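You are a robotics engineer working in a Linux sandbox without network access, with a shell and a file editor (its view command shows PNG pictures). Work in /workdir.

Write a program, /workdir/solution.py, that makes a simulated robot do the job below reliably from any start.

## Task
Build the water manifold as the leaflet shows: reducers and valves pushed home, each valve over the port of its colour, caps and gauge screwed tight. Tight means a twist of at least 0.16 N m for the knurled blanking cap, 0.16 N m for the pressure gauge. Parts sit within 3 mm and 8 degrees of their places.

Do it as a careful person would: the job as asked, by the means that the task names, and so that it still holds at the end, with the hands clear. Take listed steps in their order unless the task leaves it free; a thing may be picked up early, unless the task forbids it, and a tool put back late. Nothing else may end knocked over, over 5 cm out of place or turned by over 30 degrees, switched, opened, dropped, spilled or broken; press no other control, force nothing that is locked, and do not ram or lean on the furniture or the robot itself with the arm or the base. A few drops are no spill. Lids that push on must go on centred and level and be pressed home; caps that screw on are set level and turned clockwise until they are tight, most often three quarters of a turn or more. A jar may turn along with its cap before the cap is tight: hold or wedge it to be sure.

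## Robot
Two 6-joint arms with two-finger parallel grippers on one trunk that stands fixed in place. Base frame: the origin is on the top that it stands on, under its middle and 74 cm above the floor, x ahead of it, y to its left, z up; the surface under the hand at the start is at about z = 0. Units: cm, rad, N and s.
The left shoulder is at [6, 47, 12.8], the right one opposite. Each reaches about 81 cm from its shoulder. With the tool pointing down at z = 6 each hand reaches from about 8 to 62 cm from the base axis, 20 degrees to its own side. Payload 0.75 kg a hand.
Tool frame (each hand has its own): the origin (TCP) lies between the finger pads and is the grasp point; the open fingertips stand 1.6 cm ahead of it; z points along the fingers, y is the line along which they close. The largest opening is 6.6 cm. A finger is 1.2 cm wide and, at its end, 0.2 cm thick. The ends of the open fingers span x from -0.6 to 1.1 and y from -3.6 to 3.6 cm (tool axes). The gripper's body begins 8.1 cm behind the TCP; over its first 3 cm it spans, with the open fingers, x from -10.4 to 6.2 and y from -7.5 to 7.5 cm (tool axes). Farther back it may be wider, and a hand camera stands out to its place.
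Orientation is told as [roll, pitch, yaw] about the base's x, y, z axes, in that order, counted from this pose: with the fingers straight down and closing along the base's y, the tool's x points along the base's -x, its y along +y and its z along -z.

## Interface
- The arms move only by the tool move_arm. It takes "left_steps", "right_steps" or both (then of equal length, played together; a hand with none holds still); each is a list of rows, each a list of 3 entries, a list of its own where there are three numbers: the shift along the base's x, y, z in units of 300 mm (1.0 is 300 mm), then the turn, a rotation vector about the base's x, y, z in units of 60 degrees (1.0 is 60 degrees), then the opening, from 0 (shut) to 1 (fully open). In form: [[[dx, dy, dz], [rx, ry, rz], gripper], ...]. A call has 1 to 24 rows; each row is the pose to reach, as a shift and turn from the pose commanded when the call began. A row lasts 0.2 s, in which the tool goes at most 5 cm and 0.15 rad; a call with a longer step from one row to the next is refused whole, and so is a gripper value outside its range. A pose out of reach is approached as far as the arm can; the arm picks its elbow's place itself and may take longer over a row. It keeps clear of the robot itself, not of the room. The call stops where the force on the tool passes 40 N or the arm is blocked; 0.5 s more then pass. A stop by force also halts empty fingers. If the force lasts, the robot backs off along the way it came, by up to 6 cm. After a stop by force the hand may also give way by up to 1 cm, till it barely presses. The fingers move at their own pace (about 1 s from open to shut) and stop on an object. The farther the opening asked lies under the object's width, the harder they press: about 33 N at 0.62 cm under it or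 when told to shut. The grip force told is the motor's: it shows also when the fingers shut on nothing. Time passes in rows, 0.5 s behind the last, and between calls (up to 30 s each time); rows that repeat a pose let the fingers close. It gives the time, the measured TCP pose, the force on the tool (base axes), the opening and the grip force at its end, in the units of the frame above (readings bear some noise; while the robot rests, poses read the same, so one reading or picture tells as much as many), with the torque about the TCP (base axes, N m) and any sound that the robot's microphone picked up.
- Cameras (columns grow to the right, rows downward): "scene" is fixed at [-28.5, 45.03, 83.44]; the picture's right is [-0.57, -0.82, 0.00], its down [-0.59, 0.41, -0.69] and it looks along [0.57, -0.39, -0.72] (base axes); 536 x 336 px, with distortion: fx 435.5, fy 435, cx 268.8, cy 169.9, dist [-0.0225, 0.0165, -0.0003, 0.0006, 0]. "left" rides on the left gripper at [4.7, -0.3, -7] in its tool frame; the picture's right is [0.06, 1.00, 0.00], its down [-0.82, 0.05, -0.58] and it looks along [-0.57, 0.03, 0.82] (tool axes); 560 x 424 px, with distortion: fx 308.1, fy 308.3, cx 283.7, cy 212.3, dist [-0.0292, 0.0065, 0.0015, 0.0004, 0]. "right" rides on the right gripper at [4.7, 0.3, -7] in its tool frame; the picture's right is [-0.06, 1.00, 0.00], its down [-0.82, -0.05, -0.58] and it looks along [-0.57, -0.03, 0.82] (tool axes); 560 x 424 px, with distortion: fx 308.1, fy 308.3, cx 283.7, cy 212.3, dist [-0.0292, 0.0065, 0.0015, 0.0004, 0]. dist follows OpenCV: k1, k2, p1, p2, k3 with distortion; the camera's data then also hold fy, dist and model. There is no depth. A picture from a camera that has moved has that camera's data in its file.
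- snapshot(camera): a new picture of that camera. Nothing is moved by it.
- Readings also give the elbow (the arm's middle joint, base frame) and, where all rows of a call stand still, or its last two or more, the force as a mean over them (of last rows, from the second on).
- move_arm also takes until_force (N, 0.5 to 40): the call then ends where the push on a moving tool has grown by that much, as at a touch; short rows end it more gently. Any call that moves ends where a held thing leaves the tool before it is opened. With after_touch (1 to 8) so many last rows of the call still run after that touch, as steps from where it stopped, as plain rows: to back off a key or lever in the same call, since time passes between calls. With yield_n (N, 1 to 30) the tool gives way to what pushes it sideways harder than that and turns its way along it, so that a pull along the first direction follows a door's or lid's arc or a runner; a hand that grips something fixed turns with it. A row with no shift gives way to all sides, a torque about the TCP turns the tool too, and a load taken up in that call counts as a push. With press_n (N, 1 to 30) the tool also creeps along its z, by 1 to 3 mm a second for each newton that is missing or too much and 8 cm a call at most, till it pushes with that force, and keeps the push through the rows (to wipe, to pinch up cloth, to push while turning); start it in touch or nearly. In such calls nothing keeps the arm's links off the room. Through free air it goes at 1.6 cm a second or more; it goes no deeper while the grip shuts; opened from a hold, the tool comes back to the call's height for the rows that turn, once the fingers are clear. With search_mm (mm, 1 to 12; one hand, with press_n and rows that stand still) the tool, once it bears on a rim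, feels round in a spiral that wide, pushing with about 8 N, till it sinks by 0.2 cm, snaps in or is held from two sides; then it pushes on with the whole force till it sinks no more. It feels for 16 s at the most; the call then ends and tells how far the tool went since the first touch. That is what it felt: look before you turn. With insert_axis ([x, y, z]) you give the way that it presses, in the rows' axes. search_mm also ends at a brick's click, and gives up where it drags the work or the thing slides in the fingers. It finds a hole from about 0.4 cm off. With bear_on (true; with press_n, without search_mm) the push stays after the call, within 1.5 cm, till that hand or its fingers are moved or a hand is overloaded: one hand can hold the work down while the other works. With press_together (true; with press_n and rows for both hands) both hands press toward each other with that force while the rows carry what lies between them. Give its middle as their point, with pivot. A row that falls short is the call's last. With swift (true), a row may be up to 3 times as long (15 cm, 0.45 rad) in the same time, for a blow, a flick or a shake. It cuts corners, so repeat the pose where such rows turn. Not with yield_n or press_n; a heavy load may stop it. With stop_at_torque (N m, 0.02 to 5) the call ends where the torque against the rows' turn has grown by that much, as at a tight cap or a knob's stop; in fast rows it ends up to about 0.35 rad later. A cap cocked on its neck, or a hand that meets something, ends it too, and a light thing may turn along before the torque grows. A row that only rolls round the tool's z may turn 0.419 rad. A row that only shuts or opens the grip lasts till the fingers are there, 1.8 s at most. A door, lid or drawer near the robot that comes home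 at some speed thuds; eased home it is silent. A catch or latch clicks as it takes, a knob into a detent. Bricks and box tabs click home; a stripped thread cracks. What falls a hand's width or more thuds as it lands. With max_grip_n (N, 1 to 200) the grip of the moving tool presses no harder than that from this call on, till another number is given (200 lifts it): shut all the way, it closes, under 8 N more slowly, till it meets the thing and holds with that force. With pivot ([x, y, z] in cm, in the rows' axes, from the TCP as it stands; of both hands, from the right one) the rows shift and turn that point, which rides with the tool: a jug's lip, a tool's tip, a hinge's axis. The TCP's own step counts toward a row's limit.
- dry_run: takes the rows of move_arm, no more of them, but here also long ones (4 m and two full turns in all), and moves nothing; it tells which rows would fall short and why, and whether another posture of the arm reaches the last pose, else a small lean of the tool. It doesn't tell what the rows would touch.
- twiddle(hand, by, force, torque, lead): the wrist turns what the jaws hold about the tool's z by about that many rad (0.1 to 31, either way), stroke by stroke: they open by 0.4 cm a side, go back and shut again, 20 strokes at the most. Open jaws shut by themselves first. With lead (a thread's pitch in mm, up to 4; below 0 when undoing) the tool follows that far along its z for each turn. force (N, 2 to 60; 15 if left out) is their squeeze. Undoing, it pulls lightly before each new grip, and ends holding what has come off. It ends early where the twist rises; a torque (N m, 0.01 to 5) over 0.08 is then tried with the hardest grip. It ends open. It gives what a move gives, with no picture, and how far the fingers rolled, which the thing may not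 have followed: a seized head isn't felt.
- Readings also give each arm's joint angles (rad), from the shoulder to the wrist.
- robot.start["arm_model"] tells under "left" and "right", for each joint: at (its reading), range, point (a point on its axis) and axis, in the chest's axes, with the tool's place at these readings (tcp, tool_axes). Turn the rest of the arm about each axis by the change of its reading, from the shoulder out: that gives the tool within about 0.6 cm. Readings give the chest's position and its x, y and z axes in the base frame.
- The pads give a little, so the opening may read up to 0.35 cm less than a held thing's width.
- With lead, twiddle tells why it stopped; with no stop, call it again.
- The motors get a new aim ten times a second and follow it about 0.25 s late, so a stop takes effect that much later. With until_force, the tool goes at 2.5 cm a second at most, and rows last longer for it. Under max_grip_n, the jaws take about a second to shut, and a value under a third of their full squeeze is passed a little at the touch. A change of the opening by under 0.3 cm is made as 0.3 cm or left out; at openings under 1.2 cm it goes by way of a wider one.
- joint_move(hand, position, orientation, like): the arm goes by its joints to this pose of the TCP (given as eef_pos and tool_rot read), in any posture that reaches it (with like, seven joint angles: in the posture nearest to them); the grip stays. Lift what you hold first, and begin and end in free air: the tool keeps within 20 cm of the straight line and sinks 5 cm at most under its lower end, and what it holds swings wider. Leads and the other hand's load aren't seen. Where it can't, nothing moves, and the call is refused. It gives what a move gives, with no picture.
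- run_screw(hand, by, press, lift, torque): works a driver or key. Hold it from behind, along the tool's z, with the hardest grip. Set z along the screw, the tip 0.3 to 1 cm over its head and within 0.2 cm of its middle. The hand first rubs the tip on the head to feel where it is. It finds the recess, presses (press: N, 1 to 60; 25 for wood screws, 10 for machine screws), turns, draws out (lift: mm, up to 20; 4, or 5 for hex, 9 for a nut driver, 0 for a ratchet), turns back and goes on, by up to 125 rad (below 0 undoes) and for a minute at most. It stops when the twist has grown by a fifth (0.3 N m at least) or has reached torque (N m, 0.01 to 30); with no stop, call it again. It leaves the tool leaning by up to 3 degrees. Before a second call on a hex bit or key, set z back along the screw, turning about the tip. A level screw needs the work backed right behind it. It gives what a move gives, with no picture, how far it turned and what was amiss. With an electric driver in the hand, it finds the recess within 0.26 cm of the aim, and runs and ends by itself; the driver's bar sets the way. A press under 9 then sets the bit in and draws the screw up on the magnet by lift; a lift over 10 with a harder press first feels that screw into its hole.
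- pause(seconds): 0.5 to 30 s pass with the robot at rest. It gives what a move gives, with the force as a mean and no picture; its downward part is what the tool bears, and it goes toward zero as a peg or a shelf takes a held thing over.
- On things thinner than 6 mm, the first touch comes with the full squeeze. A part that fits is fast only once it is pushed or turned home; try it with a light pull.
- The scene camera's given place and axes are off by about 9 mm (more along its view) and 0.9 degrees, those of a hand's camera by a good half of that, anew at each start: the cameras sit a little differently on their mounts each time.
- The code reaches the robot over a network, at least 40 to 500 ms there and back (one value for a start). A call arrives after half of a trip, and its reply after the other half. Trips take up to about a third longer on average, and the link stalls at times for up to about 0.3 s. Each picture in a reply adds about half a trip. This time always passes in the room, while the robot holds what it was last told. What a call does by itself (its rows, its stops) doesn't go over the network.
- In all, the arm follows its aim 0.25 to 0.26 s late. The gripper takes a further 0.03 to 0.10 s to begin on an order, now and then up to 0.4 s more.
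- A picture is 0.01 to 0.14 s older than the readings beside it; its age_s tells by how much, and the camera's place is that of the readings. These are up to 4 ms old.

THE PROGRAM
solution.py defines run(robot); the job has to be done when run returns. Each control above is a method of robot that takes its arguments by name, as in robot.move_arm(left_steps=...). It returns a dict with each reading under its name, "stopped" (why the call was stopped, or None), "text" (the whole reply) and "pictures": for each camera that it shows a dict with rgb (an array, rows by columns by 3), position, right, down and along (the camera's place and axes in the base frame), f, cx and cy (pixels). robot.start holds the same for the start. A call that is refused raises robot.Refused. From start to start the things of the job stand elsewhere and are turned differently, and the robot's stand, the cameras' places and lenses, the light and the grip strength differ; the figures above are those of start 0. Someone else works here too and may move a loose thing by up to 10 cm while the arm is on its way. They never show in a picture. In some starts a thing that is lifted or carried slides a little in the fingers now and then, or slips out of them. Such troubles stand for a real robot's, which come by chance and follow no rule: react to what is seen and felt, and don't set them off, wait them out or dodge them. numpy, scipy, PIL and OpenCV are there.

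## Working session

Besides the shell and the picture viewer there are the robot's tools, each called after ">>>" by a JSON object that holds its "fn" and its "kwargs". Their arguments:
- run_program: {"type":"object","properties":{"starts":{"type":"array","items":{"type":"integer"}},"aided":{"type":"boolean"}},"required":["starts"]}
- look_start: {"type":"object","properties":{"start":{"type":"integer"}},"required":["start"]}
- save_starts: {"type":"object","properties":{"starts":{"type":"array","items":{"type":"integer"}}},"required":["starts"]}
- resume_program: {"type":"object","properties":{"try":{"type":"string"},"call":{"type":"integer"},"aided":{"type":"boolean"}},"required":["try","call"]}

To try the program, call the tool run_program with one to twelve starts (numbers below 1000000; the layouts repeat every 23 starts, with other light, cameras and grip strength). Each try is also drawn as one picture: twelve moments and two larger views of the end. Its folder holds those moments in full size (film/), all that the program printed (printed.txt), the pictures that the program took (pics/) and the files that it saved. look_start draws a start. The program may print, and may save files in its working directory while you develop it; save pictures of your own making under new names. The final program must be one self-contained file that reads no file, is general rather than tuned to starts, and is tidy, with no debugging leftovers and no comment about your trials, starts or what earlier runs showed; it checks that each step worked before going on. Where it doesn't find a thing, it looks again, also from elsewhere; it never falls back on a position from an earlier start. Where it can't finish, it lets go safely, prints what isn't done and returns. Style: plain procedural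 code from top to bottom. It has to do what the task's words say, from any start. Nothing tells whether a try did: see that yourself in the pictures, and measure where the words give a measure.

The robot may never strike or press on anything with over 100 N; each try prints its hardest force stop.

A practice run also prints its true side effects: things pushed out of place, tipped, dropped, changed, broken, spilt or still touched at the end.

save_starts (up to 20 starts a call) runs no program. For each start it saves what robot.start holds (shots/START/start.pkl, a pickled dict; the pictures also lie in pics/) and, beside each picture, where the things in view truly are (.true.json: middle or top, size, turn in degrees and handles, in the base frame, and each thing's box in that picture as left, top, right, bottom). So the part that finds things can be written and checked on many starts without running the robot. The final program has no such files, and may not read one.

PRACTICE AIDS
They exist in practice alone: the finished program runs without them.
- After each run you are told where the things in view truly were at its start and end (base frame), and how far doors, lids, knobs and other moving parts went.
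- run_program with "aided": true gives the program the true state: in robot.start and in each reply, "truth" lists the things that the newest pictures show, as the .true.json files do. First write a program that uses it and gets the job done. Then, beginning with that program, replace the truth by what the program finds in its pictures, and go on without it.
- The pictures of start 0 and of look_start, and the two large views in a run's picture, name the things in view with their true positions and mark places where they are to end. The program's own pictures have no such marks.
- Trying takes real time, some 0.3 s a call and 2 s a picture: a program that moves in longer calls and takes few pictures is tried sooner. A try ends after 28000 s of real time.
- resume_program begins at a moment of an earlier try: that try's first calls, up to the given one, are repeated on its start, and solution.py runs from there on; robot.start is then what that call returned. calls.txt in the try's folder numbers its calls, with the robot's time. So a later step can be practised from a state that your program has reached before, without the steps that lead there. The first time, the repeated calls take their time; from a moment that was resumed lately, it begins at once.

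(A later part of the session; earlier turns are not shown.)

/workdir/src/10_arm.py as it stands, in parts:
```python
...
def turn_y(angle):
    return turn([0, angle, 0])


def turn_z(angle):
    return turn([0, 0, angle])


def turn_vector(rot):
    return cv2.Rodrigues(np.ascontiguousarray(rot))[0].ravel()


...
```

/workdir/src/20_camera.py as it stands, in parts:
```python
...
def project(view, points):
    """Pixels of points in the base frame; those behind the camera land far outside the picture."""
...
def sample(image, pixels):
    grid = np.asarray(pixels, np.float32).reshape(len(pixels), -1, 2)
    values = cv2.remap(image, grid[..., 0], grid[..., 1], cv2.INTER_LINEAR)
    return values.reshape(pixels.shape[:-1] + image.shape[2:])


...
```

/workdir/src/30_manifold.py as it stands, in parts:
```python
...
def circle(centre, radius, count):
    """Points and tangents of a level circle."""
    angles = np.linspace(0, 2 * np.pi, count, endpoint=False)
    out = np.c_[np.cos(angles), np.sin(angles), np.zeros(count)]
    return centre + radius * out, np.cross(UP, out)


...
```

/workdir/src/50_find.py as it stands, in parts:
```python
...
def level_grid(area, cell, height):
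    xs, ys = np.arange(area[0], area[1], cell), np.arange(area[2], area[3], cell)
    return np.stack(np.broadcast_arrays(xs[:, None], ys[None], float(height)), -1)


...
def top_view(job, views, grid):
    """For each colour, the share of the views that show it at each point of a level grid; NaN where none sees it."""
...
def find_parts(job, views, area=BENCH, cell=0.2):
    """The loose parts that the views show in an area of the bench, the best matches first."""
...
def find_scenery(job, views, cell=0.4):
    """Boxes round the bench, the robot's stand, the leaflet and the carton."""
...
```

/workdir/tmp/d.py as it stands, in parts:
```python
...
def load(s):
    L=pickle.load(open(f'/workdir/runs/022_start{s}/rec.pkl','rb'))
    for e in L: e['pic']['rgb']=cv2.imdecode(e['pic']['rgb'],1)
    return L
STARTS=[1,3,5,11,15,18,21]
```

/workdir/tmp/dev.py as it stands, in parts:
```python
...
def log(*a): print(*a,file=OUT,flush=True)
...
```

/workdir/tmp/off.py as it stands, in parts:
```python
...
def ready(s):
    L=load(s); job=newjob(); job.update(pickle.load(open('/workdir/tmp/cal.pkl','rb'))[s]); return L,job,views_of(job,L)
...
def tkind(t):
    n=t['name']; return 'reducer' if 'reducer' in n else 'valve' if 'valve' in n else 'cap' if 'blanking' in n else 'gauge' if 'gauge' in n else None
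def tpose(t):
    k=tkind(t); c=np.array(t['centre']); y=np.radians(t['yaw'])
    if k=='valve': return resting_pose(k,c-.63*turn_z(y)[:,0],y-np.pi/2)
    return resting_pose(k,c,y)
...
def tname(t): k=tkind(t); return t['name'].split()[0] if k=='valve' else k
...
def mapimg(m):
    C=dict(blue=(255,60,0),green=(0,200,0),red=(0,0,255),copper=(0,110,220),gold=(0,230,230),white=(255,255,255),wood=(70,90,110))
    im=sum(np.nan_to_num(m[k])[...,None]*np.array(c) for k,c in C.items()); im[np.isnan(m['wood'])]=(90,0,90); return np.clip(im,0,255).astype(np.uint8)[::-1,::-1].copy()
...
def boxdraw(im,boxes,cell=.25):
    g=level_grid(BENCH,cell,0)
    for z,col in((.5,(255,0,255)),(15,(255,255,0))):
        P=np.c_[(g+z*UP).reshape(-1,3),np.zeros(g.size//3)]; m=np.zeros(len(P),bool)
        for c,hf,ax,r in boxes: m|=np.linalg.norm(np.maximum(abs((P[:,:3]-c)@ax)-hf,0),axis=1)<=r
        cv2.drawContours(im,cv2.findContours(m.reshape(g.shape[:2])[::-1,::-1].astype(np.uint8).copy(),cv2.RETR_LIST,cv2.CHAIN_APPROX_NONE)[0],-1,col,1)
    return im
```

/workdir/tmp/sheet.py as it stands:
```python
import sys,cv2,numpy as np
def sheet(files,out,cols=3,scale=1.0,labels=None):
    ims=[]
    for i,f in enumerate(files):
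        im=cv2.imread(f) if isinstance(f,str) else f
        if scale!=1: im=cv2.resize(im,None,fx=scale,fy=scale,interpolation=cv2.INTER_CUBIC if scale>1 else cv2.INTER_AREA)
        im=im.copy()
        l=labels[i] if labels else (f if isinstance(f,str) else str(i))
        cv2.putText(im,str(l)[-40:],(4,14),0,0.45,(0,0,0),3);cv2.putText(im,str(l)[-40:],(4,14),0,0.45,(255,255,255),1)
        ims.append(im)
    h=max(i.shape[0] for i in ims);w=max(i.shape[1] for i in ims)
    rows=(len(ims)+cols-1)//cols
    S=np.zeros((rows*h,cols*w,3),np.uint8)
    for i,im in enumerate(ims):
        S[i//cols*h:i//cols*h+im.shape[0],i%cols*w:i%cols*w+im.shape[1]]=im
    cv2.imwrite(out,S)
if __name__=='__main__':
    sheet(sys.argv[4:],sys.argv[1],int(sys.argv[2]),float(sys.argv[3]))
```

```bash
cd /workdir; cat src/60_clear.py src/70_plan.py; cat tmp/off.py tmp/d.py tmp/c10.py
```

```text
# ---------------------------------------------------------------- keeping clear

SEATED = dict(gauge=6.6, reducer=8.7, valve=13.2, cap=15.6)  # height of each part's middle when it is home


@functools.lru_cache(maxsize=None)
def hand_balls(opening):
    """Balls that cover a gripper, in its tool frame; they are the more generous the farther from the fingertips."""
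    balls = []
    for back in (0.15, 0.45, 0.85, 1.4, 2.1, 3.0, 4.2, 5.7, 7.5):
        radius = min(0.125 + 0.25 * back, 1.5)
        xs = np.linspace(-0.3 - 0.17 * back + 0.7 * radius, 0.85 + 0.24 * back - 0.7 * radius, 4 if back < 1 else 2)
        balls += [[x, side * (opening / 2 + radius), 1.6 - back, radius + 0.05 * back] for side in (1, -1) for x in xs]
    balls += [[x, y, -9.2, 2.0] for x in (-1.5, 1.5) for y in np.linspace(-6, 6, 6)]
    balls += [[4.7, 0, -8, 2.0], [-4.5, 0, -11, 2.6], [-8.3, 1, -10.5, 3.0], [-8.3, -1, -10.5, 3.0]]
    return np.array(balls + [[0, 0, z, 4.0] for z in (-12.5, -15, -17.5, -20)])


def arm_balls(hand, q, opening, held=None, whole=False):
    elbow, wrist, pos, rot, _ = links(hand, q)
    local = hand_balls(round(opening, 1))
    if held:
        local = np.r_[local, spine(held)]
    arm = np.r_[np.linspace(wrist, elbow, 8), np.linspace(elbow, shoulder(hand), 8 * whole)]
    return np.r_[np.c_[local[:, :3] @ rot.T + pos, local[:, 3]], np.c_[arm, np.full(len(arm), 3.6)]]


def present_balls(job, hand, q, whole=False):
    held = job[hand]["holds"]
    return arm_balls(hand, q, job["reply"][hand + "_grip_width"] if held else job[hand]["opening"], held, whole)


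def seated_part(job, name, station):
    """A part where it is to end; a valve's lever points to the labels."""
    return dict(name=name, pose=(on_manifold(job["manifold"], [0, STATIONS[station], SEATED[kind_of(name)]]),
                                 turn_z(job["manifold"][2] + np.pi)))


def surroundings(job, without=None, more=()):
    """The boxes and balls on the bench, leaving out one loose part or counting in parts yet to be mounted."""
    boxes = list(job["scenery"])
    if job["manifold"] is not None:
        for y, half in ((0, [5, 20, 1.2]), (0, [1.9, 18.8, 4.8]), (0, [2.7, 12, 3]), (3.5, [1.7, 12.2, 7.4]), (-14, [0.8, 0.8, 6.3])):
            boxes.append(box(on_manifold(job["manifold"], [0, y, 0]), half, turn_z(job["manifold"][2])))
    parts = [part for part in job["parts"] + job["mounted"] + list(more) if part is not without]
    return boxes, np.concatenate([spine(part) for part in parts] + [[[0, 0, -99, 0]]])


def with_arm(world, balls):
    return world[0], np.r_[world[1], balls]


def clearance(world, balls):
    return min(box_gap(world[0], balls), gap_between(balls, world[1]))


def travel(job, hand, pose):
    """Move the tool to a pose along a way that keeps clear of all that is known."""
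    start, goal = joints(job, hand), joints_for(hand, *pose)
    if goal is None:
        raise RuntimeError(f"the {hand} arm doesn't reach {np.round(pose[0])}")
    other = OTHER[hand]
    world = with_arm(surroundings(job), present_balls(job, other, joints(job, other), whole=True))
    ends = [(forward(hand, q)[0], clearance(world, present_balls(job, hand, q)) - 0.4) for q in (start, goal)]

    def clear(q):
        pos = forward(hand, q)[0]
        margin = min([2.2] + [gap + 0.12 * np.linalg.norm(pos - end) for end, gap in ends])
        return clearance(world, present_balls(job, hand, q)) > margin

    lift, draws = -np.eye(6)[1], np.random.default_rng(0)
    ways = [[]] + [way for up in (0.12, 0.24, 0.4) for way in (
        [(start + goal) / 2 + up * lift], [start + up * lift], [goal + up * lift], [start + up * lift, goal + up * lift])]
    for scatter in np.linspace(0.3, 1.5, 150):
        ways.append([end + 0.25 * lift + scatter * draws.normal(0, [0.2, 0.15, 0.2, 0.2, 0.2, 0.1]) for end in (start, goal)])
    for way in ways:
        stops = [start] + [np.clip(q, JOINT_LOW, JOINT_HIGH) for q in way] + [goal]
        if all(clear(q) for a, b in zip(stops, stops[1:]) for q in steps_between(hand, a, b, 2.0)):
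            return follow(job, hand, stops[1:])
    raise RuntimeError(f"the {hand} arm has no clear way to {np.round(pose[0])}")


def park(job, hand):
    home = np.array([22.0, 38.0 * SIDE[hand], 27.0])
    if np.linalg.norm(tool_pose(job, hand)[0] - home) > 4:
        travel(job, hand, (home, TOOL_DOWN))


# ---------------------------------------------------------------- choosing grasps and places

HOVER = 9.0


def grip_points(part, to_move):
    """Ways to pinch a resting part: (cost, point, closing direction, width, depths, most side lean, only to drag).

    A grip that is only to move the part needn't suit the hand-over or the screwing.
    """
    kind, (pos, rot) = kind_of(part["name"]), part["pose"]
    if kind not in LYING:
        height, width, depths = (1.1, 3.2, (0.65, 0.35)) if kind == "cap" else (2.2, 5.0, (0.8,))
        return [(0, np.r_[pos[:2], height], turn_z(yaw)[:, 1], width, depths, 0, False)
                for yaw in np.radians(np.arange(0, 360, 15))]
    along = rot[:, 2]
    across = np.cross(along, UP) * -1
    if kind == "reducer":
        spots = [(0, pos - 1.5 * along, across, 2.2, (0.75, 0.45), 20, False), (1, pos - 2.6 * along, across, 2.2, (0.75, 0.45), 20, False)]
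        extra = [(2, pos - 0.6 * along, across, 2.2, (0.45,), 20, False), (3, pos + 1.3 * along, across, 1.5, (0.6, 0.35), 20, False),
                 (30, pos - 1.5 * along, across, 2.2, (-0.4,), 0, True)]
    else:
        middle = pos + 0.65 * rot[:, 0]
        spots = [(0, middle - 0.3 * along, across, 4.1, (0.85, 0.65), 10, False)]
        extra = [(3, pos, along, 5.6, (0.9, 0.5), 0, False), (30, middle, across, 4.1, (-0.3,), 0, True)]
    spots += extra if to_move else []
    return [(cost + flip, point, sign * closing, *rest) for cost, point, closing, *rest in spots for sign, flip in ((1, 0), (-1, 4))]


def best_grasp(job, hand, part, to_move, world):
    """The best grasp of a resting part that the arm reaches and that touches nothing else, or None."""
    lying = kind_of(part["name"]) in LYING
    if np.linalg.norm(part["pose"][0] - shoulder(hand)) > 76:
        return None
    world = world[0], world[1][np.r_[np.linalg.norm(world[1][:-1, :3] - part["pose"][0], axis=1) < 24, True]]
    attitudes = [(cost + (pitch / 14) ** 2 + (lean / 10) ** 2, pitch, lean, *grip, drag)
                 for cost, *grip, most, drag in grip_points(part, to_move)
                 for pitch in ((0, 14, -14, 28, -28, 42, -42) if lying or to_move else (0,))
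                 for lean in (0, 10, -10, 20, -20) if abs(lean) <= most]
    best, now = None, joints(job, hand)
    for cost, pitch, lean, point, closing, width, depths, drag in sorted(attitudes, key=lambda option: option[0]):
        if best and cost > best["cost"]:
            break
        rot = frame(-UP, np.cross(closing, -UP)) @ turn_x(np.radians(lean)) @ turn_y(np.radians(pitch))
        for depth, (spare, aside) in itertools.product(depths, ((1.6, 0), (1.0, 0), (1.4, 0.4), (1.4, -0.4))):
            opening = min(width + spare, FULL_OPENING)
            pose = point + rot @ [-0.3 * lying, aside, depth - 1.6], rot
            way = [joints_for(hand, *backed(pose, back)) for back in (HOVER, 0, 1.2, 3, 6)]
            if any(q is None for q in way):
                break
            gap = np.inf if (opening - width) / 2 - abs(aside) > 0.29 else 0.0
            for q in way:
                gap = min(gap, clearance(world, arm_balls(hand, q, opening))) if gap > 0.1 else gap
            total = (cost + 2 * (1.6 - spare) + 3 * abs(aside) + 3 * (depths[0] - depth) + 25 * max(0.6 - gap, 0) ** 2
                     + 0.1 * np.linalg.norm(way[0] - now) + 3 * max(0.7 - way[0][2], 0))
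            if gap > 0.1 and (best is None or total < best["cost"]):
                best = dict(cost=total, pose=pose, opening=opening, width=width, drag=drag,
                            in_hand=chain(reverse((pose[0] - aside * rot[:, 1], rot)), part["pose"]))
    return best


def reaches(job, hand, name, station):
    """Whether an arm can set a part onto a station with its tool upright."""
    pos = seated_part(job, name, station)["pose"][0] + 5.5 * UP
    return joints_for(hand, pos, TOOL_DOWN) is not None


def pickers(job, name, station):
    """The hands that may pick a part for a station: what lies has to go through a hand-over."""
    return [OTHER[hand] if kind_of(name) in LYING else hand for hand in SIDE if reaches(job, hand, name, station)]


def free_place(job, hand, part, in_hand, opening, takers, world):
    """Where a hand can put a part down so that one of the takers can pick it for use: the part's pose, or None."""
    ground = world[0][1:], world[1]
    spots = []
    for spot in level_grid((4, 54, -34, 34.1), 2.0, part["pose"][0][2]).reshape(-1, 3):
        far = max(np.linalg.norm(spot - shoulder(hand)), min(np.linalg.norm(spot - shoulder(taker)) for taker in takers))
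        if far < 72:
            room = min(clearance(ground, np.array([[*spot, 0]])), clearance(ground, np.array([[*spot[:2], 13, 4]])) + 1)
            spots.append((max(far - 56, 0) + 0.03 * far - min(room, 8), room, spot))
    for _, room, spot in sorted(spots, key=lambda option: option[0])[:60]:
        options = []
        for yaw in np.radians(np.arange(0, 360, 30)):
            placed = dict(part, pose=(spot, turn_z(yaw) @ part["pose"][1]))
            way = [joints_for(hand, *backed(chain(placed["pose"], reverse(in_hand)), back)) for back in (0, 3, HOVER)]
            if any(q is None for q in way) or clearance(ground, spine(placed)) < 1.5:
                continue
            if min(clearance(ground, arm_balls(hand, q, opening)) for q in way) > 0.8:
                grasps = [best_grasp(job, taker, placed, False, world) for taker in takers]
                options += [(grasp["cost"], placed["pose"]) for grasp in grasps if grasp and grasp["cost"] < 9]
                if options and kind_of(part["name"]) not in LYING:
                    break
        if options:
            return min(options, key=lambda option: option[0])[1]
    return None


def taker_pose(name, part_pose, side=1):
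    """The pose of a hand that holds a reducer or valve by its upper end, with its camera on the part's +x side."""
    kind = kind_of(name)
    return chain(part_pose, (np.array([-0.15 * side, 0, 2.5 if kind == "reducer" else 2.7]), np.diag([side, -side, -1.0])))


def plan_hand_over(job, giver):
    """Where the giver is to hold its part out, and on which side of it the taker's camera is to be."""
    taker, held, world = OTHER[giver], job[giver]["holds"], surroundings(job)
    plans = []
    for x, z, azimuth, tilt in itertools.product((30, 25, 35), (24, 28), (-25, -45, 0), (45, 35, 55)):
        toward = turn_z(np.radians(azimuth) * SIDE[giver]) @ [0, -SIDE[giver], 0]
        axis = toward * np.sin(np.radians(tilt)) + UP * np.cos(np.radians(tilt))
        own = frame(held["pose"][1][:, 2], np.array([0, 0, 1.0]))
        rot = frame(axis, toward) @ own.T
        pose = np.array([x, 0, z]) - rot @ held["pose"][0], rot
        giving = [joints_for(giver, *backed(pose, back)) for back in (0, 7)]
        for side in (1,) if held["name"] in COLOURS else (1, -1):
            grip = taker_pose(held["name"], chain(pose, held["pose"]), side)
            taking = [joints_for(taker, *backed(grip, back)) for back in (0, 8)]
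            if any(q is None for q in giving + taking):
                continue
            gives, takes = present_balls(job, giver, giving[0]), arm_balls(taker, taking[0], 4.6)
            room = min(clearance(world, gives), clearance(world, takes), 4.0)
            slack = min(np.min(np.r_[q - JOINT_LOW, JOINT_HIGH - q]) for q in giving + taking)
            if room > 1.5:
                plans.append((room + 6 * min(slack, 0.35) - abs(tilt - 45) / 30 - abs(x - 30) / 20 - z / 40, pose, side))
    if not plans:
        raise RuntimeError("no place for the hand-over")
    return max(plans, key=lambda plan: plan[0])[1:]
from d import *
import glob,time
from sheet import sheet
for f in sorted(glob.glob('/workdir/src/*.py')): exec(compile(open(f).read(),f,'exec'))
class Fake:
    def snapshot(s,camera): return dict(pictures={camera:s.pic})
def newjob(): return dict({h:dict(offset=np.zeros(6),mount=np.zeros(6),gain=np.ones(3),grip=1.) for h in SIDE},robot=Fake(),mounted=[])
def views_of(job,L):
    V=[]
    for e in L:
        job['reply']=e['r']; job['robot'].pic=e['pic']; V.append((look if 'seat' in job[e['h']] else take_picture)(job,e['h']))
    return V
def img(v): return np.clip(v['rgb'][:,:,::-1],0,255).astype(np.uint8).copy()
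def ready(s):
    L=load(s); job=newjob(); job.update(pickle.load(open('/workdir/tmp/cal.pkl','rb'))[s]); return L,job,views_of(job,L)
def dots(im,uv,col=(255,0,255),k=1,r=20):
    for u in uv: cv2.circle(im,tuple(int(t) for t in ((np.clip(u,-999,2000)+.5)*k-.5)*16),r,col,-1,16,4)
    return im
def tkind(t):
    n=t['name']; return 'reducer' if 'reducer' in n else 'valve' if 'valve' in n else 'cap' if 'blanking' in n else 'gauge' if 'gauge' in n else None
def tpose(t):
    k=tkind(t); c=np.array(t['centre']); y=np.radians(t['yaw'])
    if k=='valve': return resting_pose(k,c-.63*turn_z(y)[:,0],y-np.pi/2)
    return resting_pose(k,c,y)
def target(e,v):
    p,R=v['tool']; return min([t for t in e['truth'] if tkind(t)],key=lambda t:np.linalg.norm(t['centre']-(p+9.5*R[:,2])))
def crop(v,kind,pose,k=3,half=60):
    P,T,vis=part_outline(kind,*pose,v); im=dots(cv2.resize(img(v),None,fx=k,fy=k,interpolation=cv2.INTER_CUBIC),project(v,P[vis]),k=k)
    c=(project(v,pose[0])*k).astype(int); return cv2.getRectSubPix(im,(int(2*half*k),int(2*half*k)),(float(c[0]),float(c[1])))
def tname(t): k=tkind(t); return t['name'].split()[0] if k=='valve' else k
def truths(L):
    T={}
    for e in L:
        for t in e['truth']:
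            if tkind(t): T[t['name'],tuple(np.round(t['centre']))]=t
    return list(T.values())
def mapimg(m):
    C=dict(blue=(255,60,0),green=(0,200,0),red=(0,0,255),copper=(0,110,220),gold=(0,230,230),white=(255,255,255),wood=(70,90,110))
    im=sum(np.nan_to_num(m[k])[...,None]*np.array(c) for k,c in C.items()); im[np.isnan(m['wood'])]=(90,0,90); return np.clip(im,0,255).astype(np.uint8)[::-1,::-1].copy()
def rigid(A,B):
    a,b=A[:,:2]-A[:,:2].mean(0),B[:,:2]-B[:,:2].mean(0); t=np.arctan2(np.sum(a[:,0]*b[:,1]-a[:,1]*b[:,0]),np.sum(a*b)); R=turn_z(t); return R,(B.mean(0)-R@A.mean(0))*[1,1,0]
def boxdraw(im,boxes,cell=.25):
    g=level_grid(BENCH,cell,0)
    for z,col in((.5,(255,0,255)),(15,(255,255,0))):
        P=np.c_[(g+z*UP).reshape(-1,3),np.zeros(g.size//3)]; m=np.zeros(len(P),bool)
        for c,hf,ax,r in boxes: m|=np.linalg.norm(np.maximum(abs((P[:,:3]-c)@ax)-hf,0),axis=1)<=r
        cv2.drawContours(im,cv2.findContours(m.reshape(g.shape[:2])[::-1,::-1].astype(np.uint8).copy(),cv2.RETR_LIST,cv2.CHAIN_APPROX_NONE)[0],-1,col,1)
    return im
import pickle,cv2,numpy as np,sys
np.set_printoptions(suppress=True,linewidth=200,precision=2)
def load(s):
    L=pickle.load(open(f'/workdir/runs/022_start{s}/rec.pkl','rb'))
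    for e in L: e['pic']['rgb']=cv2.imdecode(e['pic']['rgb'],1)
    return L
STARTS=[1,3,5,11,15,18,21]
from off import *
ims=[]; ALL=[]; cr=[]; W={}
for s in STARTS:
    L,job,V=ready(s); t0=time.time(); job['scenery']=find_scenery(job,V[:14]); P=find_parts(job,V[:14]); T=truths(L); o=[]; n=0; t1=time.time()-t0
    for p in P:
        t=min(T,key=lambda t:np.linalg.norm(tpose(t)[0]-p['pose'][0])+9*(tname(t)!=p['name'])); d=np.linalg.norm(tpose(t)[0]-p['pose'][0])
        ok=d<2 and tname(t)==p['name']; n+=ok; ang=np.degrees(np.linalg.norm(turn_vector(tpose(t)[1].T@p['pose'][1])))
        if not ok or ang>9 or p['score']<.6: o.append('%s %.2f%s'%(p['name'][:4],p['score'],('' if ang<9 else '(%d)'%ang) if ok else ' FALSE%s'%p['pose'][0][:2].round()))
    ims.append(boxdraw(mapimg(top_view(job,V[:14],level_grid(BENCH,.25,1.25))),job['scenery']))
    F=[]; t0=time.time()
    for e,v in zip(L[14:],V[14:]):
        t=target(e,v); p0=tpose(t); c=p0[0]; Q=[q for q in find_parts(job,[v],(c[0]-13,c[0]+13,c[1]-13,c[1]+13)) if q['name']==tname(t) and np.linalg.norm(q['pose'][0]-c)<2]
        if not Q: o.append('MISS '+tname(t)); continue
        p,sh=locate_resting(v,Q[0]); F.append((tkind(t),p0,p,sh,Q[0]['score'],v))
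        if sh<.55: cr.append(crop(v,tkind(t),p,2,65))
    R,d=rigid(np.array([f[1][0] for f in F]),np.array([f[2][0] for f in F]))
    E=[np.r_[p[0]-R@p0[0]-d,np.degrees(turn_vector(p[1]@(R@p0[1]).T))@R@p0[1]*(k in('valve','reducer')),sh,sc] for k,p0,p,sh,sc,v in F]; ALL+=[(f[0],e) for f,e in zip(F,E)]; E=np.array(E)
    print(s,n,round(t1),round((time.time()-t0)/len(F),1),', '.join(o),'| rigid',d[:2],np.degrees(turn_vector(R)[2]).round(2),np.degrees(job['manifold'][2]).round(2),'max',abs(E).max(0)[:2],E.min(0)[-2:])
    W[s]=dict(parts=P,scenery=job['scenery'],manifold=job['manifold'])
for k in SHAPES:
    E=np.array([e for kk,e in ALL if kk==k]); print(k,E.mean(0),E.std(0))
sheet(ims[:6],'a.png',3,1,STARTS); sheet(cr[:12],'b.png',6,1); pickle.dump(W,open('worlds.pkl','wb'))
```

```bash
cd /workdir/tmp; time python c10.py; cat solution.py 2>/dev/null | head -5; cat ../solution.py | tail -80
```

```text
1 13 4 0.8  | rigid [ 0.22 -0.03] -0.7 -0.76 max [0.14 0.08] [0.68 0.83]
3 13 4 0.8  | rigid [0.79 0.05] 0.26 0.22 max [0.06 0.08] [0.72 0.82]
5 13 3 0.6  | rigid [ 0.36 -0.07] -0.44 -0.49 max [0.1  0.06] [0.68 0.81]
11 13 4 0.9  | rigid [-0.39  0.24] 0.01 -0.01 max [0.17 0.16] [0.74 0.84]
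15 13 3 0.9 cap 0.60 | rigid [-0.39  0.18] 0.73 0.71 max [0.11 0.09] [0.68 0.75]
18 13 4 0.8 gaug 0.48 FALSE[ 41. -55.] | rigid [0.19 0.22] -0.95 -0.85 max [0.11 0.09] [0.65 0.71]
21 13 4 0.9 redu 0.74(94) | rigid [ 0.2  -0.08] 0.56 0.47 max [0.17 0.13] [0.65 0.79]
reducer [-0.    0.   -0.05  0.02  3.19  0.    0.83  0.84] [ 0.08  0.08  0.04  0.02 16.76  0.    0.04  0.04]
valve [-0.    0.   -0.03 -0.18  1.08 -0.66  0.73  1.01] [0.06 0.04 0.05 0.14 0.51 1.68 0.04 0.03]
cap [ 0.01 -0.01 -0.01  0.    0.    0.    0.75  0.84] [0.07 0.05 0.01 0.   0.   0.   0.04 0.02]
gauge [-0.02  0.01  0.    0.    0.    0.    0.88  0.89] [0.05 0.07 0.05 0.   0.   0.   0.1  0.03]
capped nan nan
np.set_printoptions(suppress=True,linewidth=200,precision=2)
OUT=open('out.txt','a')
def log(*a): print(*a,file=OUT,flush=True)
def mkjob(robot):
    return dict(robot=robot,reply=robot.start,left=dict(offset=np.radians([-2.1,-0.22,0.28,4.16,1.48,-3.6]),grip=robot.start['left_grip_width']/6.6),right=dict(offset=np.radians([0.16,0.13,-0.25,-0.71,0.25,0.08]),grip=robot.start['right_grip_width']/6.6))
def goto(job,h,p,R,tol=None):
    q=inverse(h,np.array(p,float),R)
    if joints_for(h,p,R) is None: log('marginal',h,p,q)
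    ok=follow(job,h,[q])
    if not ok: log('STOP',job['reply']['stopped'])
    if tol: st(job,h,p,R,tol)
def st(job,h,p,R,tol):
    p=np.array(p,float); s=''
    for i in range(8):
        a,Q=tool_pose(job,h); s+=' %s'%((a-p)*10).round(1)
        if np.linalg.norm((a-p)*[1,1,.5])<tol: break
        nudge(job,h,inverse(h,p,R))
    log('  settle',s)
def grip(job,h,w,n=1,**kw):
    job[h]['grip']=w/6.6; r=send(job,h,[row(job,h)]*n,**kw); log('  grip',w,r[h+'_grip_width'],r[h+'_grip_force'])
def show(job,h,tag,name=None,text=False):
    r=job['reply']; p,R=tool_pose(job,h)
    log(tag,'t',r['clock'],'real',int(time.time()-T0),'tcp',p,'z',R[:,2].round(3),'F',r[h+'_contact_force'],'M',r[h+'_moment'],'w',r[h+'_grip_width'],r['stopped'] or '',{k:v for k,v in r.items() if not k.startswith(('left','right','chest')) and k not in('text','pictures','truth','clock','stopped','arm_model')})
    if name:
        s=job['robot'].snapshot(camera=h)
        log('     ',[(t['centre'],t['yaw'],t['tilt']) for t in s.get('truth',[]) if name in t['name'] and np.linalg.norm(np.array(t['centre'])-p)<10])
def frame(z,x):
    z=unit(z); x=unit(np.array(x)-z*(z@x)); return np.c_[x,np.cross(z,x),z]
def roll(job,h,by,step=.4,down=0,**kw):
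    q=joints(job,h)-job[h]['offset']-joint_lag(job,h); z=forward(h,q)[1][:,2]
    n=int(np.ceil(abs(by)/step))
    return send(job,h,[row(job,h,z*down*(k+1)/n,z*by*(k+1)/n) for k in range(n)],**kw)
def tr(job,h,name,near=None):
    s=job['robot'].snapshot(camera=h); p=tool_pose(job,h)[0] if near is None else near
    T=sorted([t for t in s['truth'] if name in t['name']],key=lambda t:np.linalg.norm(np.array(t['centre'])-p))
    log('     truth',[(t['centre'],t['yaw'],t['tilt']) for t in T[:1]]); return T[0]
def line(job,h,p,R,stride=1.5):
    p0=tool_pose(job,h)[0]; n=int(np.linalg.norm(p-p0)/3)+1
    return follow(job,h,[inverse(h,p0+(p-p0)*(k+1)/n,R) for k in range(n)],stride)
def ho(X,H,az,tilt):
    t=turn_z(np.radians(az))@np.array([0,-SIDE[X],0.]); al=np.radians(tilt); a=t*np.sin(al)+UP*np.cos(al); zx=t*np.cos(al)-UP*np.sin(al)
    return frame(zx,a),a
def last(job): return job['reply']['text'].split('\n')[-1]
VIEWS=[(30,44,26,-8,20),(40,28,25,-60,10),(27,9,25,-10,14),(20,16,21,-71,0),(25,18,30,-116,16),(22,9,28,160,20),(19,26,28,-175,15)]
def vpose(h,v):
    s=SIDE[h]; return np.array([v[0],s*v[1],v[2]],float),turn_z(np.radians(s*v[3]))@turn_y(np.radians(v[4]))@TOOL_DOWN
def run(robot):
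    job=mkjob(robot); D=TOOL_DOWN; REC=[]; T={}
    for h in SIDE: job[h]['offset']=np.zeros(6)
    def snap(h,tag):
        s=robot.snapshot(camera=h); c=dict(s['pictures'][h]); c['rgb']=cv2.imencode('.png',c['rgb'])[1]
        REC.append(dict(h=h,tag=tag,pic=c,r={k:v for k,v in job['reply'].items() if k.startswith(h) or k=='clock'},truth=s['truth']))
        for t in s['truth']:
            if tag=='survey': T[(t['name'],tuple(t['centre']))]=t
    for h in SIDE: goto(job,h,*vpose(h,VIEWS[0]))
    for h in SIDE:
        for v in VIEWS:
            if v is not VIEWS[0]: goto(job,h,*vpose(h,v))
            snap(h,'survey')
        goto(job,h,[22,34*SIDE[h],24],D)
    log('survey done',job['reply']['clock'],time.time()-T0)
    for h in SIDE:
        P=[t for t in T.values() if any(k in t['name'] for k in('valve','reducer','cap','gauge')) and (t['centre'][1]>0)==(h=='left') and abs(t['centre'][1])<58]
        for t in sorted(P,key=lambda t:t['centre'][0]):
            c=np.array(t['centre']); yaw=t['yaw']-(90 if 'valve' in t['name'] else 0); a=turn_z(np.radians(yaw))[:,0]
            out=unit((c-shoulder(h))*[1,1,0]); q=None
            if t['tilt']<45: a=-out
            for lean in (0,10,20,30):
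              for sg in (1,-1):
                z=unit(-UP+np.tan(np.radians(lean))*out); R=frame(z,sg*a); p=np.r_[c[:2],2]-9.5*z
                q=joints_for(h,p,R)
                if q is not None: break
              if q is not None: break
            if q is None: continue
            q0=joints(job,h); m=(q0+q)/2; m[1]-=.15
            if not follow(job,h,[m,q]): log('STOP',job['reply']['stopped'])
            snap(h,t['name'])
        goto(job,h,[22,34*SIDE[h],24],D)
    log('done',job['reply']['clock'],time.time()-T0)
    pickle.dump(REC,open('rec.pkl','wb'))/workdir/tmp/c10.py:21: RuntimeWarning: Mean of empty slice.
  E=np.array([e for kk,e in ALL if kk==k]); print(k,E.mean(0),E.std(0))
numpy/_core/_methods.py:144: RuntimeWarning: invalid value encountered in scalar divide
  ret = ret.dtype.type(ret / rcount)
numpy/_core/_methods.py:222: RuntimeWarning: Degrees of freedom <= 0 for slice
  ret = _var(a, axis=axis, dtype=dtype, out=out, ddof=ddof,
numpy/_core/_methods.py:180: RuntimeWarning: invalid value encountered in divide
  arrmean = um.true_divide(arrmean, div, out=arrmean,
numpy/_core/_methods.py:214: RuntimeWarning: invalid value encountered in scalar divide
  ret = ret.dtype.type(ret / rcount)
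Traceback (most recent call last):
  File "/workdir/tmp/c10.py", line 22, in <module>
    sheet(ims[:6],'a.png',3,1,STARTS); sheet(cr[:12],'b.png',6,1); pickle.dump(W,open('worlds.pkl','wb'))
                                       ~~~~~^^^^^^^^^^^^^^^^^^^^^
  File "/workdir/tmp/sheet.py", line 11, in sheet
    h=max(i.shape[0] for i in ims);w=max(i.shape[1] for i in ims)
ValueError: max() iterable argument is empty

real	1m57.248s
user	2m0.072s
sys	0m0.729s
```

View /workdir/start0/pics/000_scene.png

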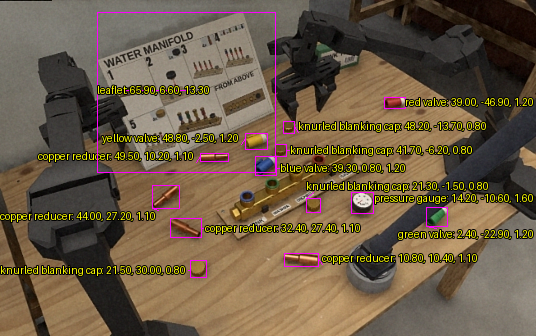

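```bash
cd /workdir/tmp; sed -i 's/sheet(cr\[:12\],.b.png.,6,1); //' c10.py; cat > c15.py <<'E'
from off import *
ims=[];W={}
for s in STARTS:
    L,job,V=ready(s); job['scenery']=find_scenery(job,V[:14]); P=find_parts(job,V[:14])
    ims.append(boxdraw(mapimg(top_view(job,V[:14],level_grid(BENCH,.25,1.25))),job['scenery']))
    W[s]=dict(parts=P,scenery=job['scenery'],manifold=job['manifold'])
    lf=[t for e in L for t in e['truth'] if 'leaflet' in t['name']][:1]
    print(s,job['scenery'][len(STAND)][0],np.degrees(turn_vector(job['scenery'][len(STAND)][2])),[(t['centre'],t['yaw'],t['size']) for t in lf])
sheet(ims[:6],'a.png',3,1,STARTS); pickle.dump(W,open('worlds.pkl','wb'))
E
python c15.py; python - <<'E'
import json
print(json.dumps(json.load(open('/workdir/shots/0/pics/000_scene.true.json')))[:1500])
E
```

```text
1 [69.49  3.88  9.64] [ 1.68 23.96 -7.88] [([63.5, 5.9, 13.3], -98.0, [42.0, 19.3, 26.5])]
3 [72.43  0.27  9.64] [ 0.42 24.   -1.97] [([65.7, 0.0, 13.3], -93.0, [42.0, 19.3, 26.5])]
5 [70.43  8.93  9.64] [-0.42 24.    1.97] [([64.3, 9.0, 13.3], -88.0, [42.0, 19.3, 26.5])]
11 [ 61.15 -12.41   9.64] [-1.26 23.98  5.91] [([55.8, -14.4, 13.3], -84.0, [42.0, 19.3, 26.5])]
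15 [60.8   7.46  9.64] [-0.84 23.99  3.94] [([55.5, 5.8, 13.3], -88.0, [42.0, 19.3, 26.5])]
18 [65.3  12.03  9.64] [  2.51  23.91 -11.82] [([59.2, 14.4, 13.3], -100.0, [42.0, 19.3, 26.5])]
21 [ 71.24 -11.6    9.64] [ 0. 24.  0.] [([64.2, -12.0, 13.3], -90.0, [42.0, 19.3, 26.5])]
{"time_s": 0.0, "things": [{"name": "copper reducer", "centre": [10.8, 10.4, 1.1], "size": [2.2, 2.2, 7.4], "yaw": 46.0, "tilt": 90, "foot_top_z": [0.0, 2.2], "box": [284, 253, 318, 266]}, {"name": "blue valve", "centre": [39.3, 0.8, 1.2], "size": [2.7, 4.0, 5.6], "yaw": 13.0, "tilt": 90, "foot_top_z": [-0.6, 3.0], "box": [255, 156, 276, 175]}, {"name": "knurled blanking cap", "centre": [21.3, -1.5, 0.8], "size": [3.2, 3.2, 1.6], "yaw": 160.0, "tilt": 0, "foot_top_z": [0.0, 1.6], "box": [306, 198, 320, 212]}, {"name": "copper reducer", "centre": [32.4, 27.4, 1.1], "size": [2.2, 2.2, 7.4], "yaw": -153.0, "tilt": 90, "foot_top_z": [0.0, 2.2], "box": [170, 218, 201, 237]}, {"name": "green valve", "centre": [2.4, -22.9, 1.2], "size": [2.7, 4.0, 5.6], "yaw": 8.0, "tilt": 90, "foot_top_z": [-0.6, 3.0], "box": [426, 207, 447, 226]}, {"name": "knurled blanking cap", "centre": [21.5, 30.0, 0.8], "size": [3.2, 3.2, 1.6], "yaw": -108.0, "tilt": 0, "foot_top_z": [0.0, 1.6], "box": [190, 260, 206, 277]}, {"name": "copper reducer", "centre": [49.5, 10.2, 1.1], "size": [2.2, 2.2, 7.4], "yaw": -122.0, "tilt": 90, "foot_top_z": [0.0, 2.2], "box": [200, 153, 228, 161]}, {"name": "yellow valve", "centre": [48.8, -2.5, 1.2], "size": [2.7, 4.0, 5.6], "yaw": -7.0, "tilt": 90, "foot_top_z": [-0.6, 3.0], "box": [245, 133, 267, 149]}, {"name": "knurled blanking cap", "centre": [41.7, -6.2, 0.8], "size": [3.2, 3.2, 1.6], "yaw": -88.0, "tilt": 0, "foot_top_z": [0.0, 1.6], "box": [275, 144, 286, 156]}, 
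```

View /workdir/tmp/a.png

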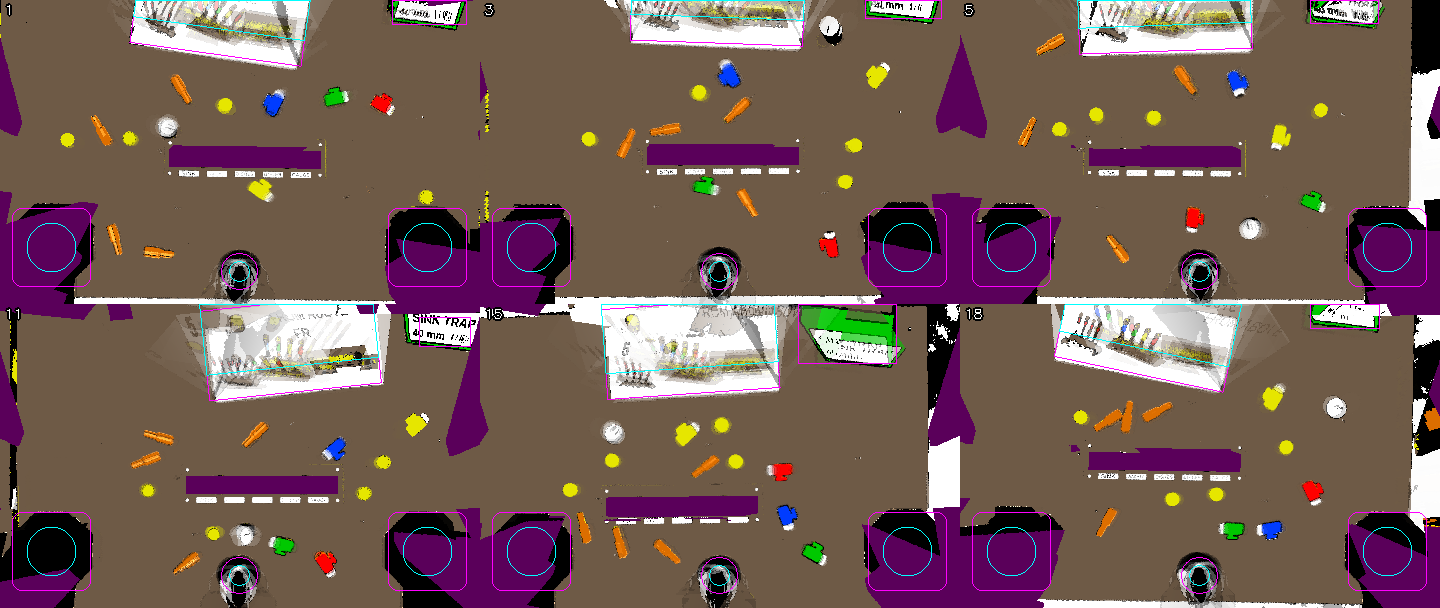

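```bash
cd /workdir/tmp; cat lay2.py; cat c14.py | head -30; cat ../runs/020_start0/calls.txt | tail -5; ls ../runs/021_start0 ../runs/022_start1
```

```text
import json,glob,numpy as np
for s in range(23):
    T={}
    for f in glob.glob(f'shots/{s}/pics/*.true.json'):
        for t in json.load(open(f))['things']: T[(t['name'],tuple(t['centre']))]=t
    L=[t for t in T.values() if t['name']=='leaflet']; P=[t for t in T.values() if t['name']!='leaflet']
    near=sorted(P,key=lambda t:np.hypot(*t['centre'][:2]))[:2]
    print(s,len(P),[(t['centre'][:2],t['yaw']) for t in L],[(t['name'][:6],t['centre'][:2]) for t in near],'maxx',max(t['centre'][0] for t in P),'minx',min(t['centre'][0] for t in P))
from off import *
ims=[]
for s in (1,11,15,18):
    L,job,V=ready(s); g=level_grid((36,72,-58,58),.4,0); M=[top_view(job,[v],g) for v in V[:14]]
    w=np.sum([m['wood']>.5 for m in M],0); n=np.sum([np.isfinite(m['wood']) for m in M],0); wh=np.sum([m['white']>.5 for m in M],0)
    ims.append(np.clip(np.stack([wh*60,wh*60,w*60],-1),0,255).astype(np.uint8)[::-1,::-1])
sheet(ims,'a.png',2,2.4)
224 342.3 s move_arm
225 343.7 s move_arm
226 345.1 s move_arm
227 346.4 s move_arm
228 346.7 s snapshot
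../runs/021_start0:
calls.txt
film
film.png
out.txt
pics
printed.txt
solution.py

../runs/022_start1:
calls.txt
film
film.png
out.txt
pics
printed.txt
rec.pkl
solution.py
```

```bash
cd /workdir/tmp; cat > mkworlds.py <<'E'
from off import *
import json
W={}
for s in range(23):
    T={}
    for k in (s,s+23):
      for f in glob.glob(f'../shots/{k}/pics/*.true.json'):
        if k!=s: continue
        for t in json.load(open(f))['things']: T[(t['name'],tuple(t['centre']))]=t
    st=pickle.load(open(f'../shots/{s}/start.pkl','rb')); pic=st['pictures']['scene']
    rgb=pic['rgb'].astype(np.float32)+1
    v=dict(rgb=rgb,eye=np.array(pic['position']),axes=np.c_[pic['right'],pic['down'],pic['along']],dist=np.array(pic['dist'],float),lens=np.array([[pic['f'],0,pic['cx']],[0,pic['fy'],pic['cy']],[0,0,1]]))
    # search manifold by colour of rings
    best=[]
    g=level_grid((14,34,-12,16),.25,RING_TOP-.3); sc=np.zeros(g.shape[:2])
    l=np.log(cv2.GaussianBlur(rgb,(0,0),.5))
    feats=dict(blue=l[...,2]-l[...,0],green=l[...,1]-np.maximum(l[...,0],l[...,2]),red=l[...,0]-l[...,1]-.3)
    for c,f in feats.items():
        for p in circle([0,STATIONS[c],0],1.45,12)[0]: sc+=np.clip(sample(f.astype(np.float32),project(v,g+p)),-.1,.3)
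    i,j=np.unravel_index(sc.argmax(),sc.shape); m=np.r_[g[i,j,:2],0]
    P=[dict(name=tname(t),pose=tpose(t),score=1) for t in T.values() if tkind(t)]
    sc_=list(STAND)
    for t in T.values():
        if t['name']=='leaflet':
            face=turn_z(np.radians(t['yaw']+90))@turn_y(np.radians(24)); foot=np.r_[t['centre'][:2],0]-turn_z(np.radians(t['yaw']+90))@[9.2,0,0]
            sc_.append(box(foot+face@[10,0,15],[10.4,21.7,15],face))
    W[s]=dict(parts=P,scenery=sc_,manifold=m)
    print(s,len(P),m,sc.max().round(1),[t['name'] for t in T.values() if not tkind(t)])
old=pickle.load(open('worlds.pkl','rb'))
for s in old: print(s,old[s]['manifold'],W[s]['manifold']); W[s]=dict(old[s],parts=[p for p in old[s]['parts'] if p['score']>.5])
pickle.dump(W,open('worlds23.pkl','wb'))
E
python mkworlds.py
```

```text
0 13 [27.5  -1.75  0.  ] 8.2 ['leaflet']
1 12 [30.  -0.5  0. ] 6.2 ['sink trap carton']
2 13 [27.25  0.75  0.  ] 4.6 ['sink trap carton']
3 13 [28.5  -2.25  0.  ] 5.0 ['leaflet']
4 12 [28.   7.5  0. ] 5.3 ['sink trap carton']
5 13 [30.5 10.   0. ] 4.5 ['sink trap carton']
6 12 [25.  -2.5  0. ] 5.7 ['sink trap carton', 'leaflet']
7 13 [28.   -2.25  0.  ] 7.9 ['sink trap carton']
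8 13 [30.25 12.75  0.  ] 3.1 ['sink trap carton']
9 13 [26.75 -1.75  0.  ] 3.4 ['sink trap carton', 'leaflet']
10 13 [25.  2.  0.] 3.1 ['sink trap carton']
11 12 [23.25 -6.5   0.  ] 9.1 ['leaflet']
12 13 [28.    3.25  0.  ] 2.0 ['leaflet']
13 13 [27.5  9.5  0. ] 2.7 ['sink trap carton', 'leaflet']
14 13 [29.  10.5  0. ] 6.2 ['sink trap carton']
15 13 [17.75 12.    0.  ] 3.5 ['sink trap carton']
16 13 [19.25  3.25  0.  ] 3.9 ['sink trap carton']
17 13 [24.25  4.    0.  ] 1.1 ['sink trap carton']
18 13 [28.   10.25  0.  ] 2.6 ['leaflet']
19 13 [30.75  0.75  0.  ] 6.9 ['leaflet']
20 12 [26.   -0.25  0.  ] 3.0 ['sink trap carton']
21 13 [28.   -2.75  0.  ] 3.6 ['sink trap carton', 'leaflet']
22 12 [27.  -6.5  0. ] 5.1 ['sink trap carton']
1 [28.12 -1.4  -0.01] [30.  -0.5  0. ]
3 [28.81 -0.82  0.  ] [28.5  -2.25  0.  ]
5 [28.4   8.69 -0.01] [30.5 10.   0. ]
11 [22.65 -5.72 -0.  ] [23.25 -6.5   0.  ]
15 [17.53  9.43  0.01] [17.75 12.    0.  ]
18 [28.39  8.73 -0.01] [28.   10.25  0.  ]
21 [28.29 -0.75  0.01] [28.   -2.75  0.  ]
```

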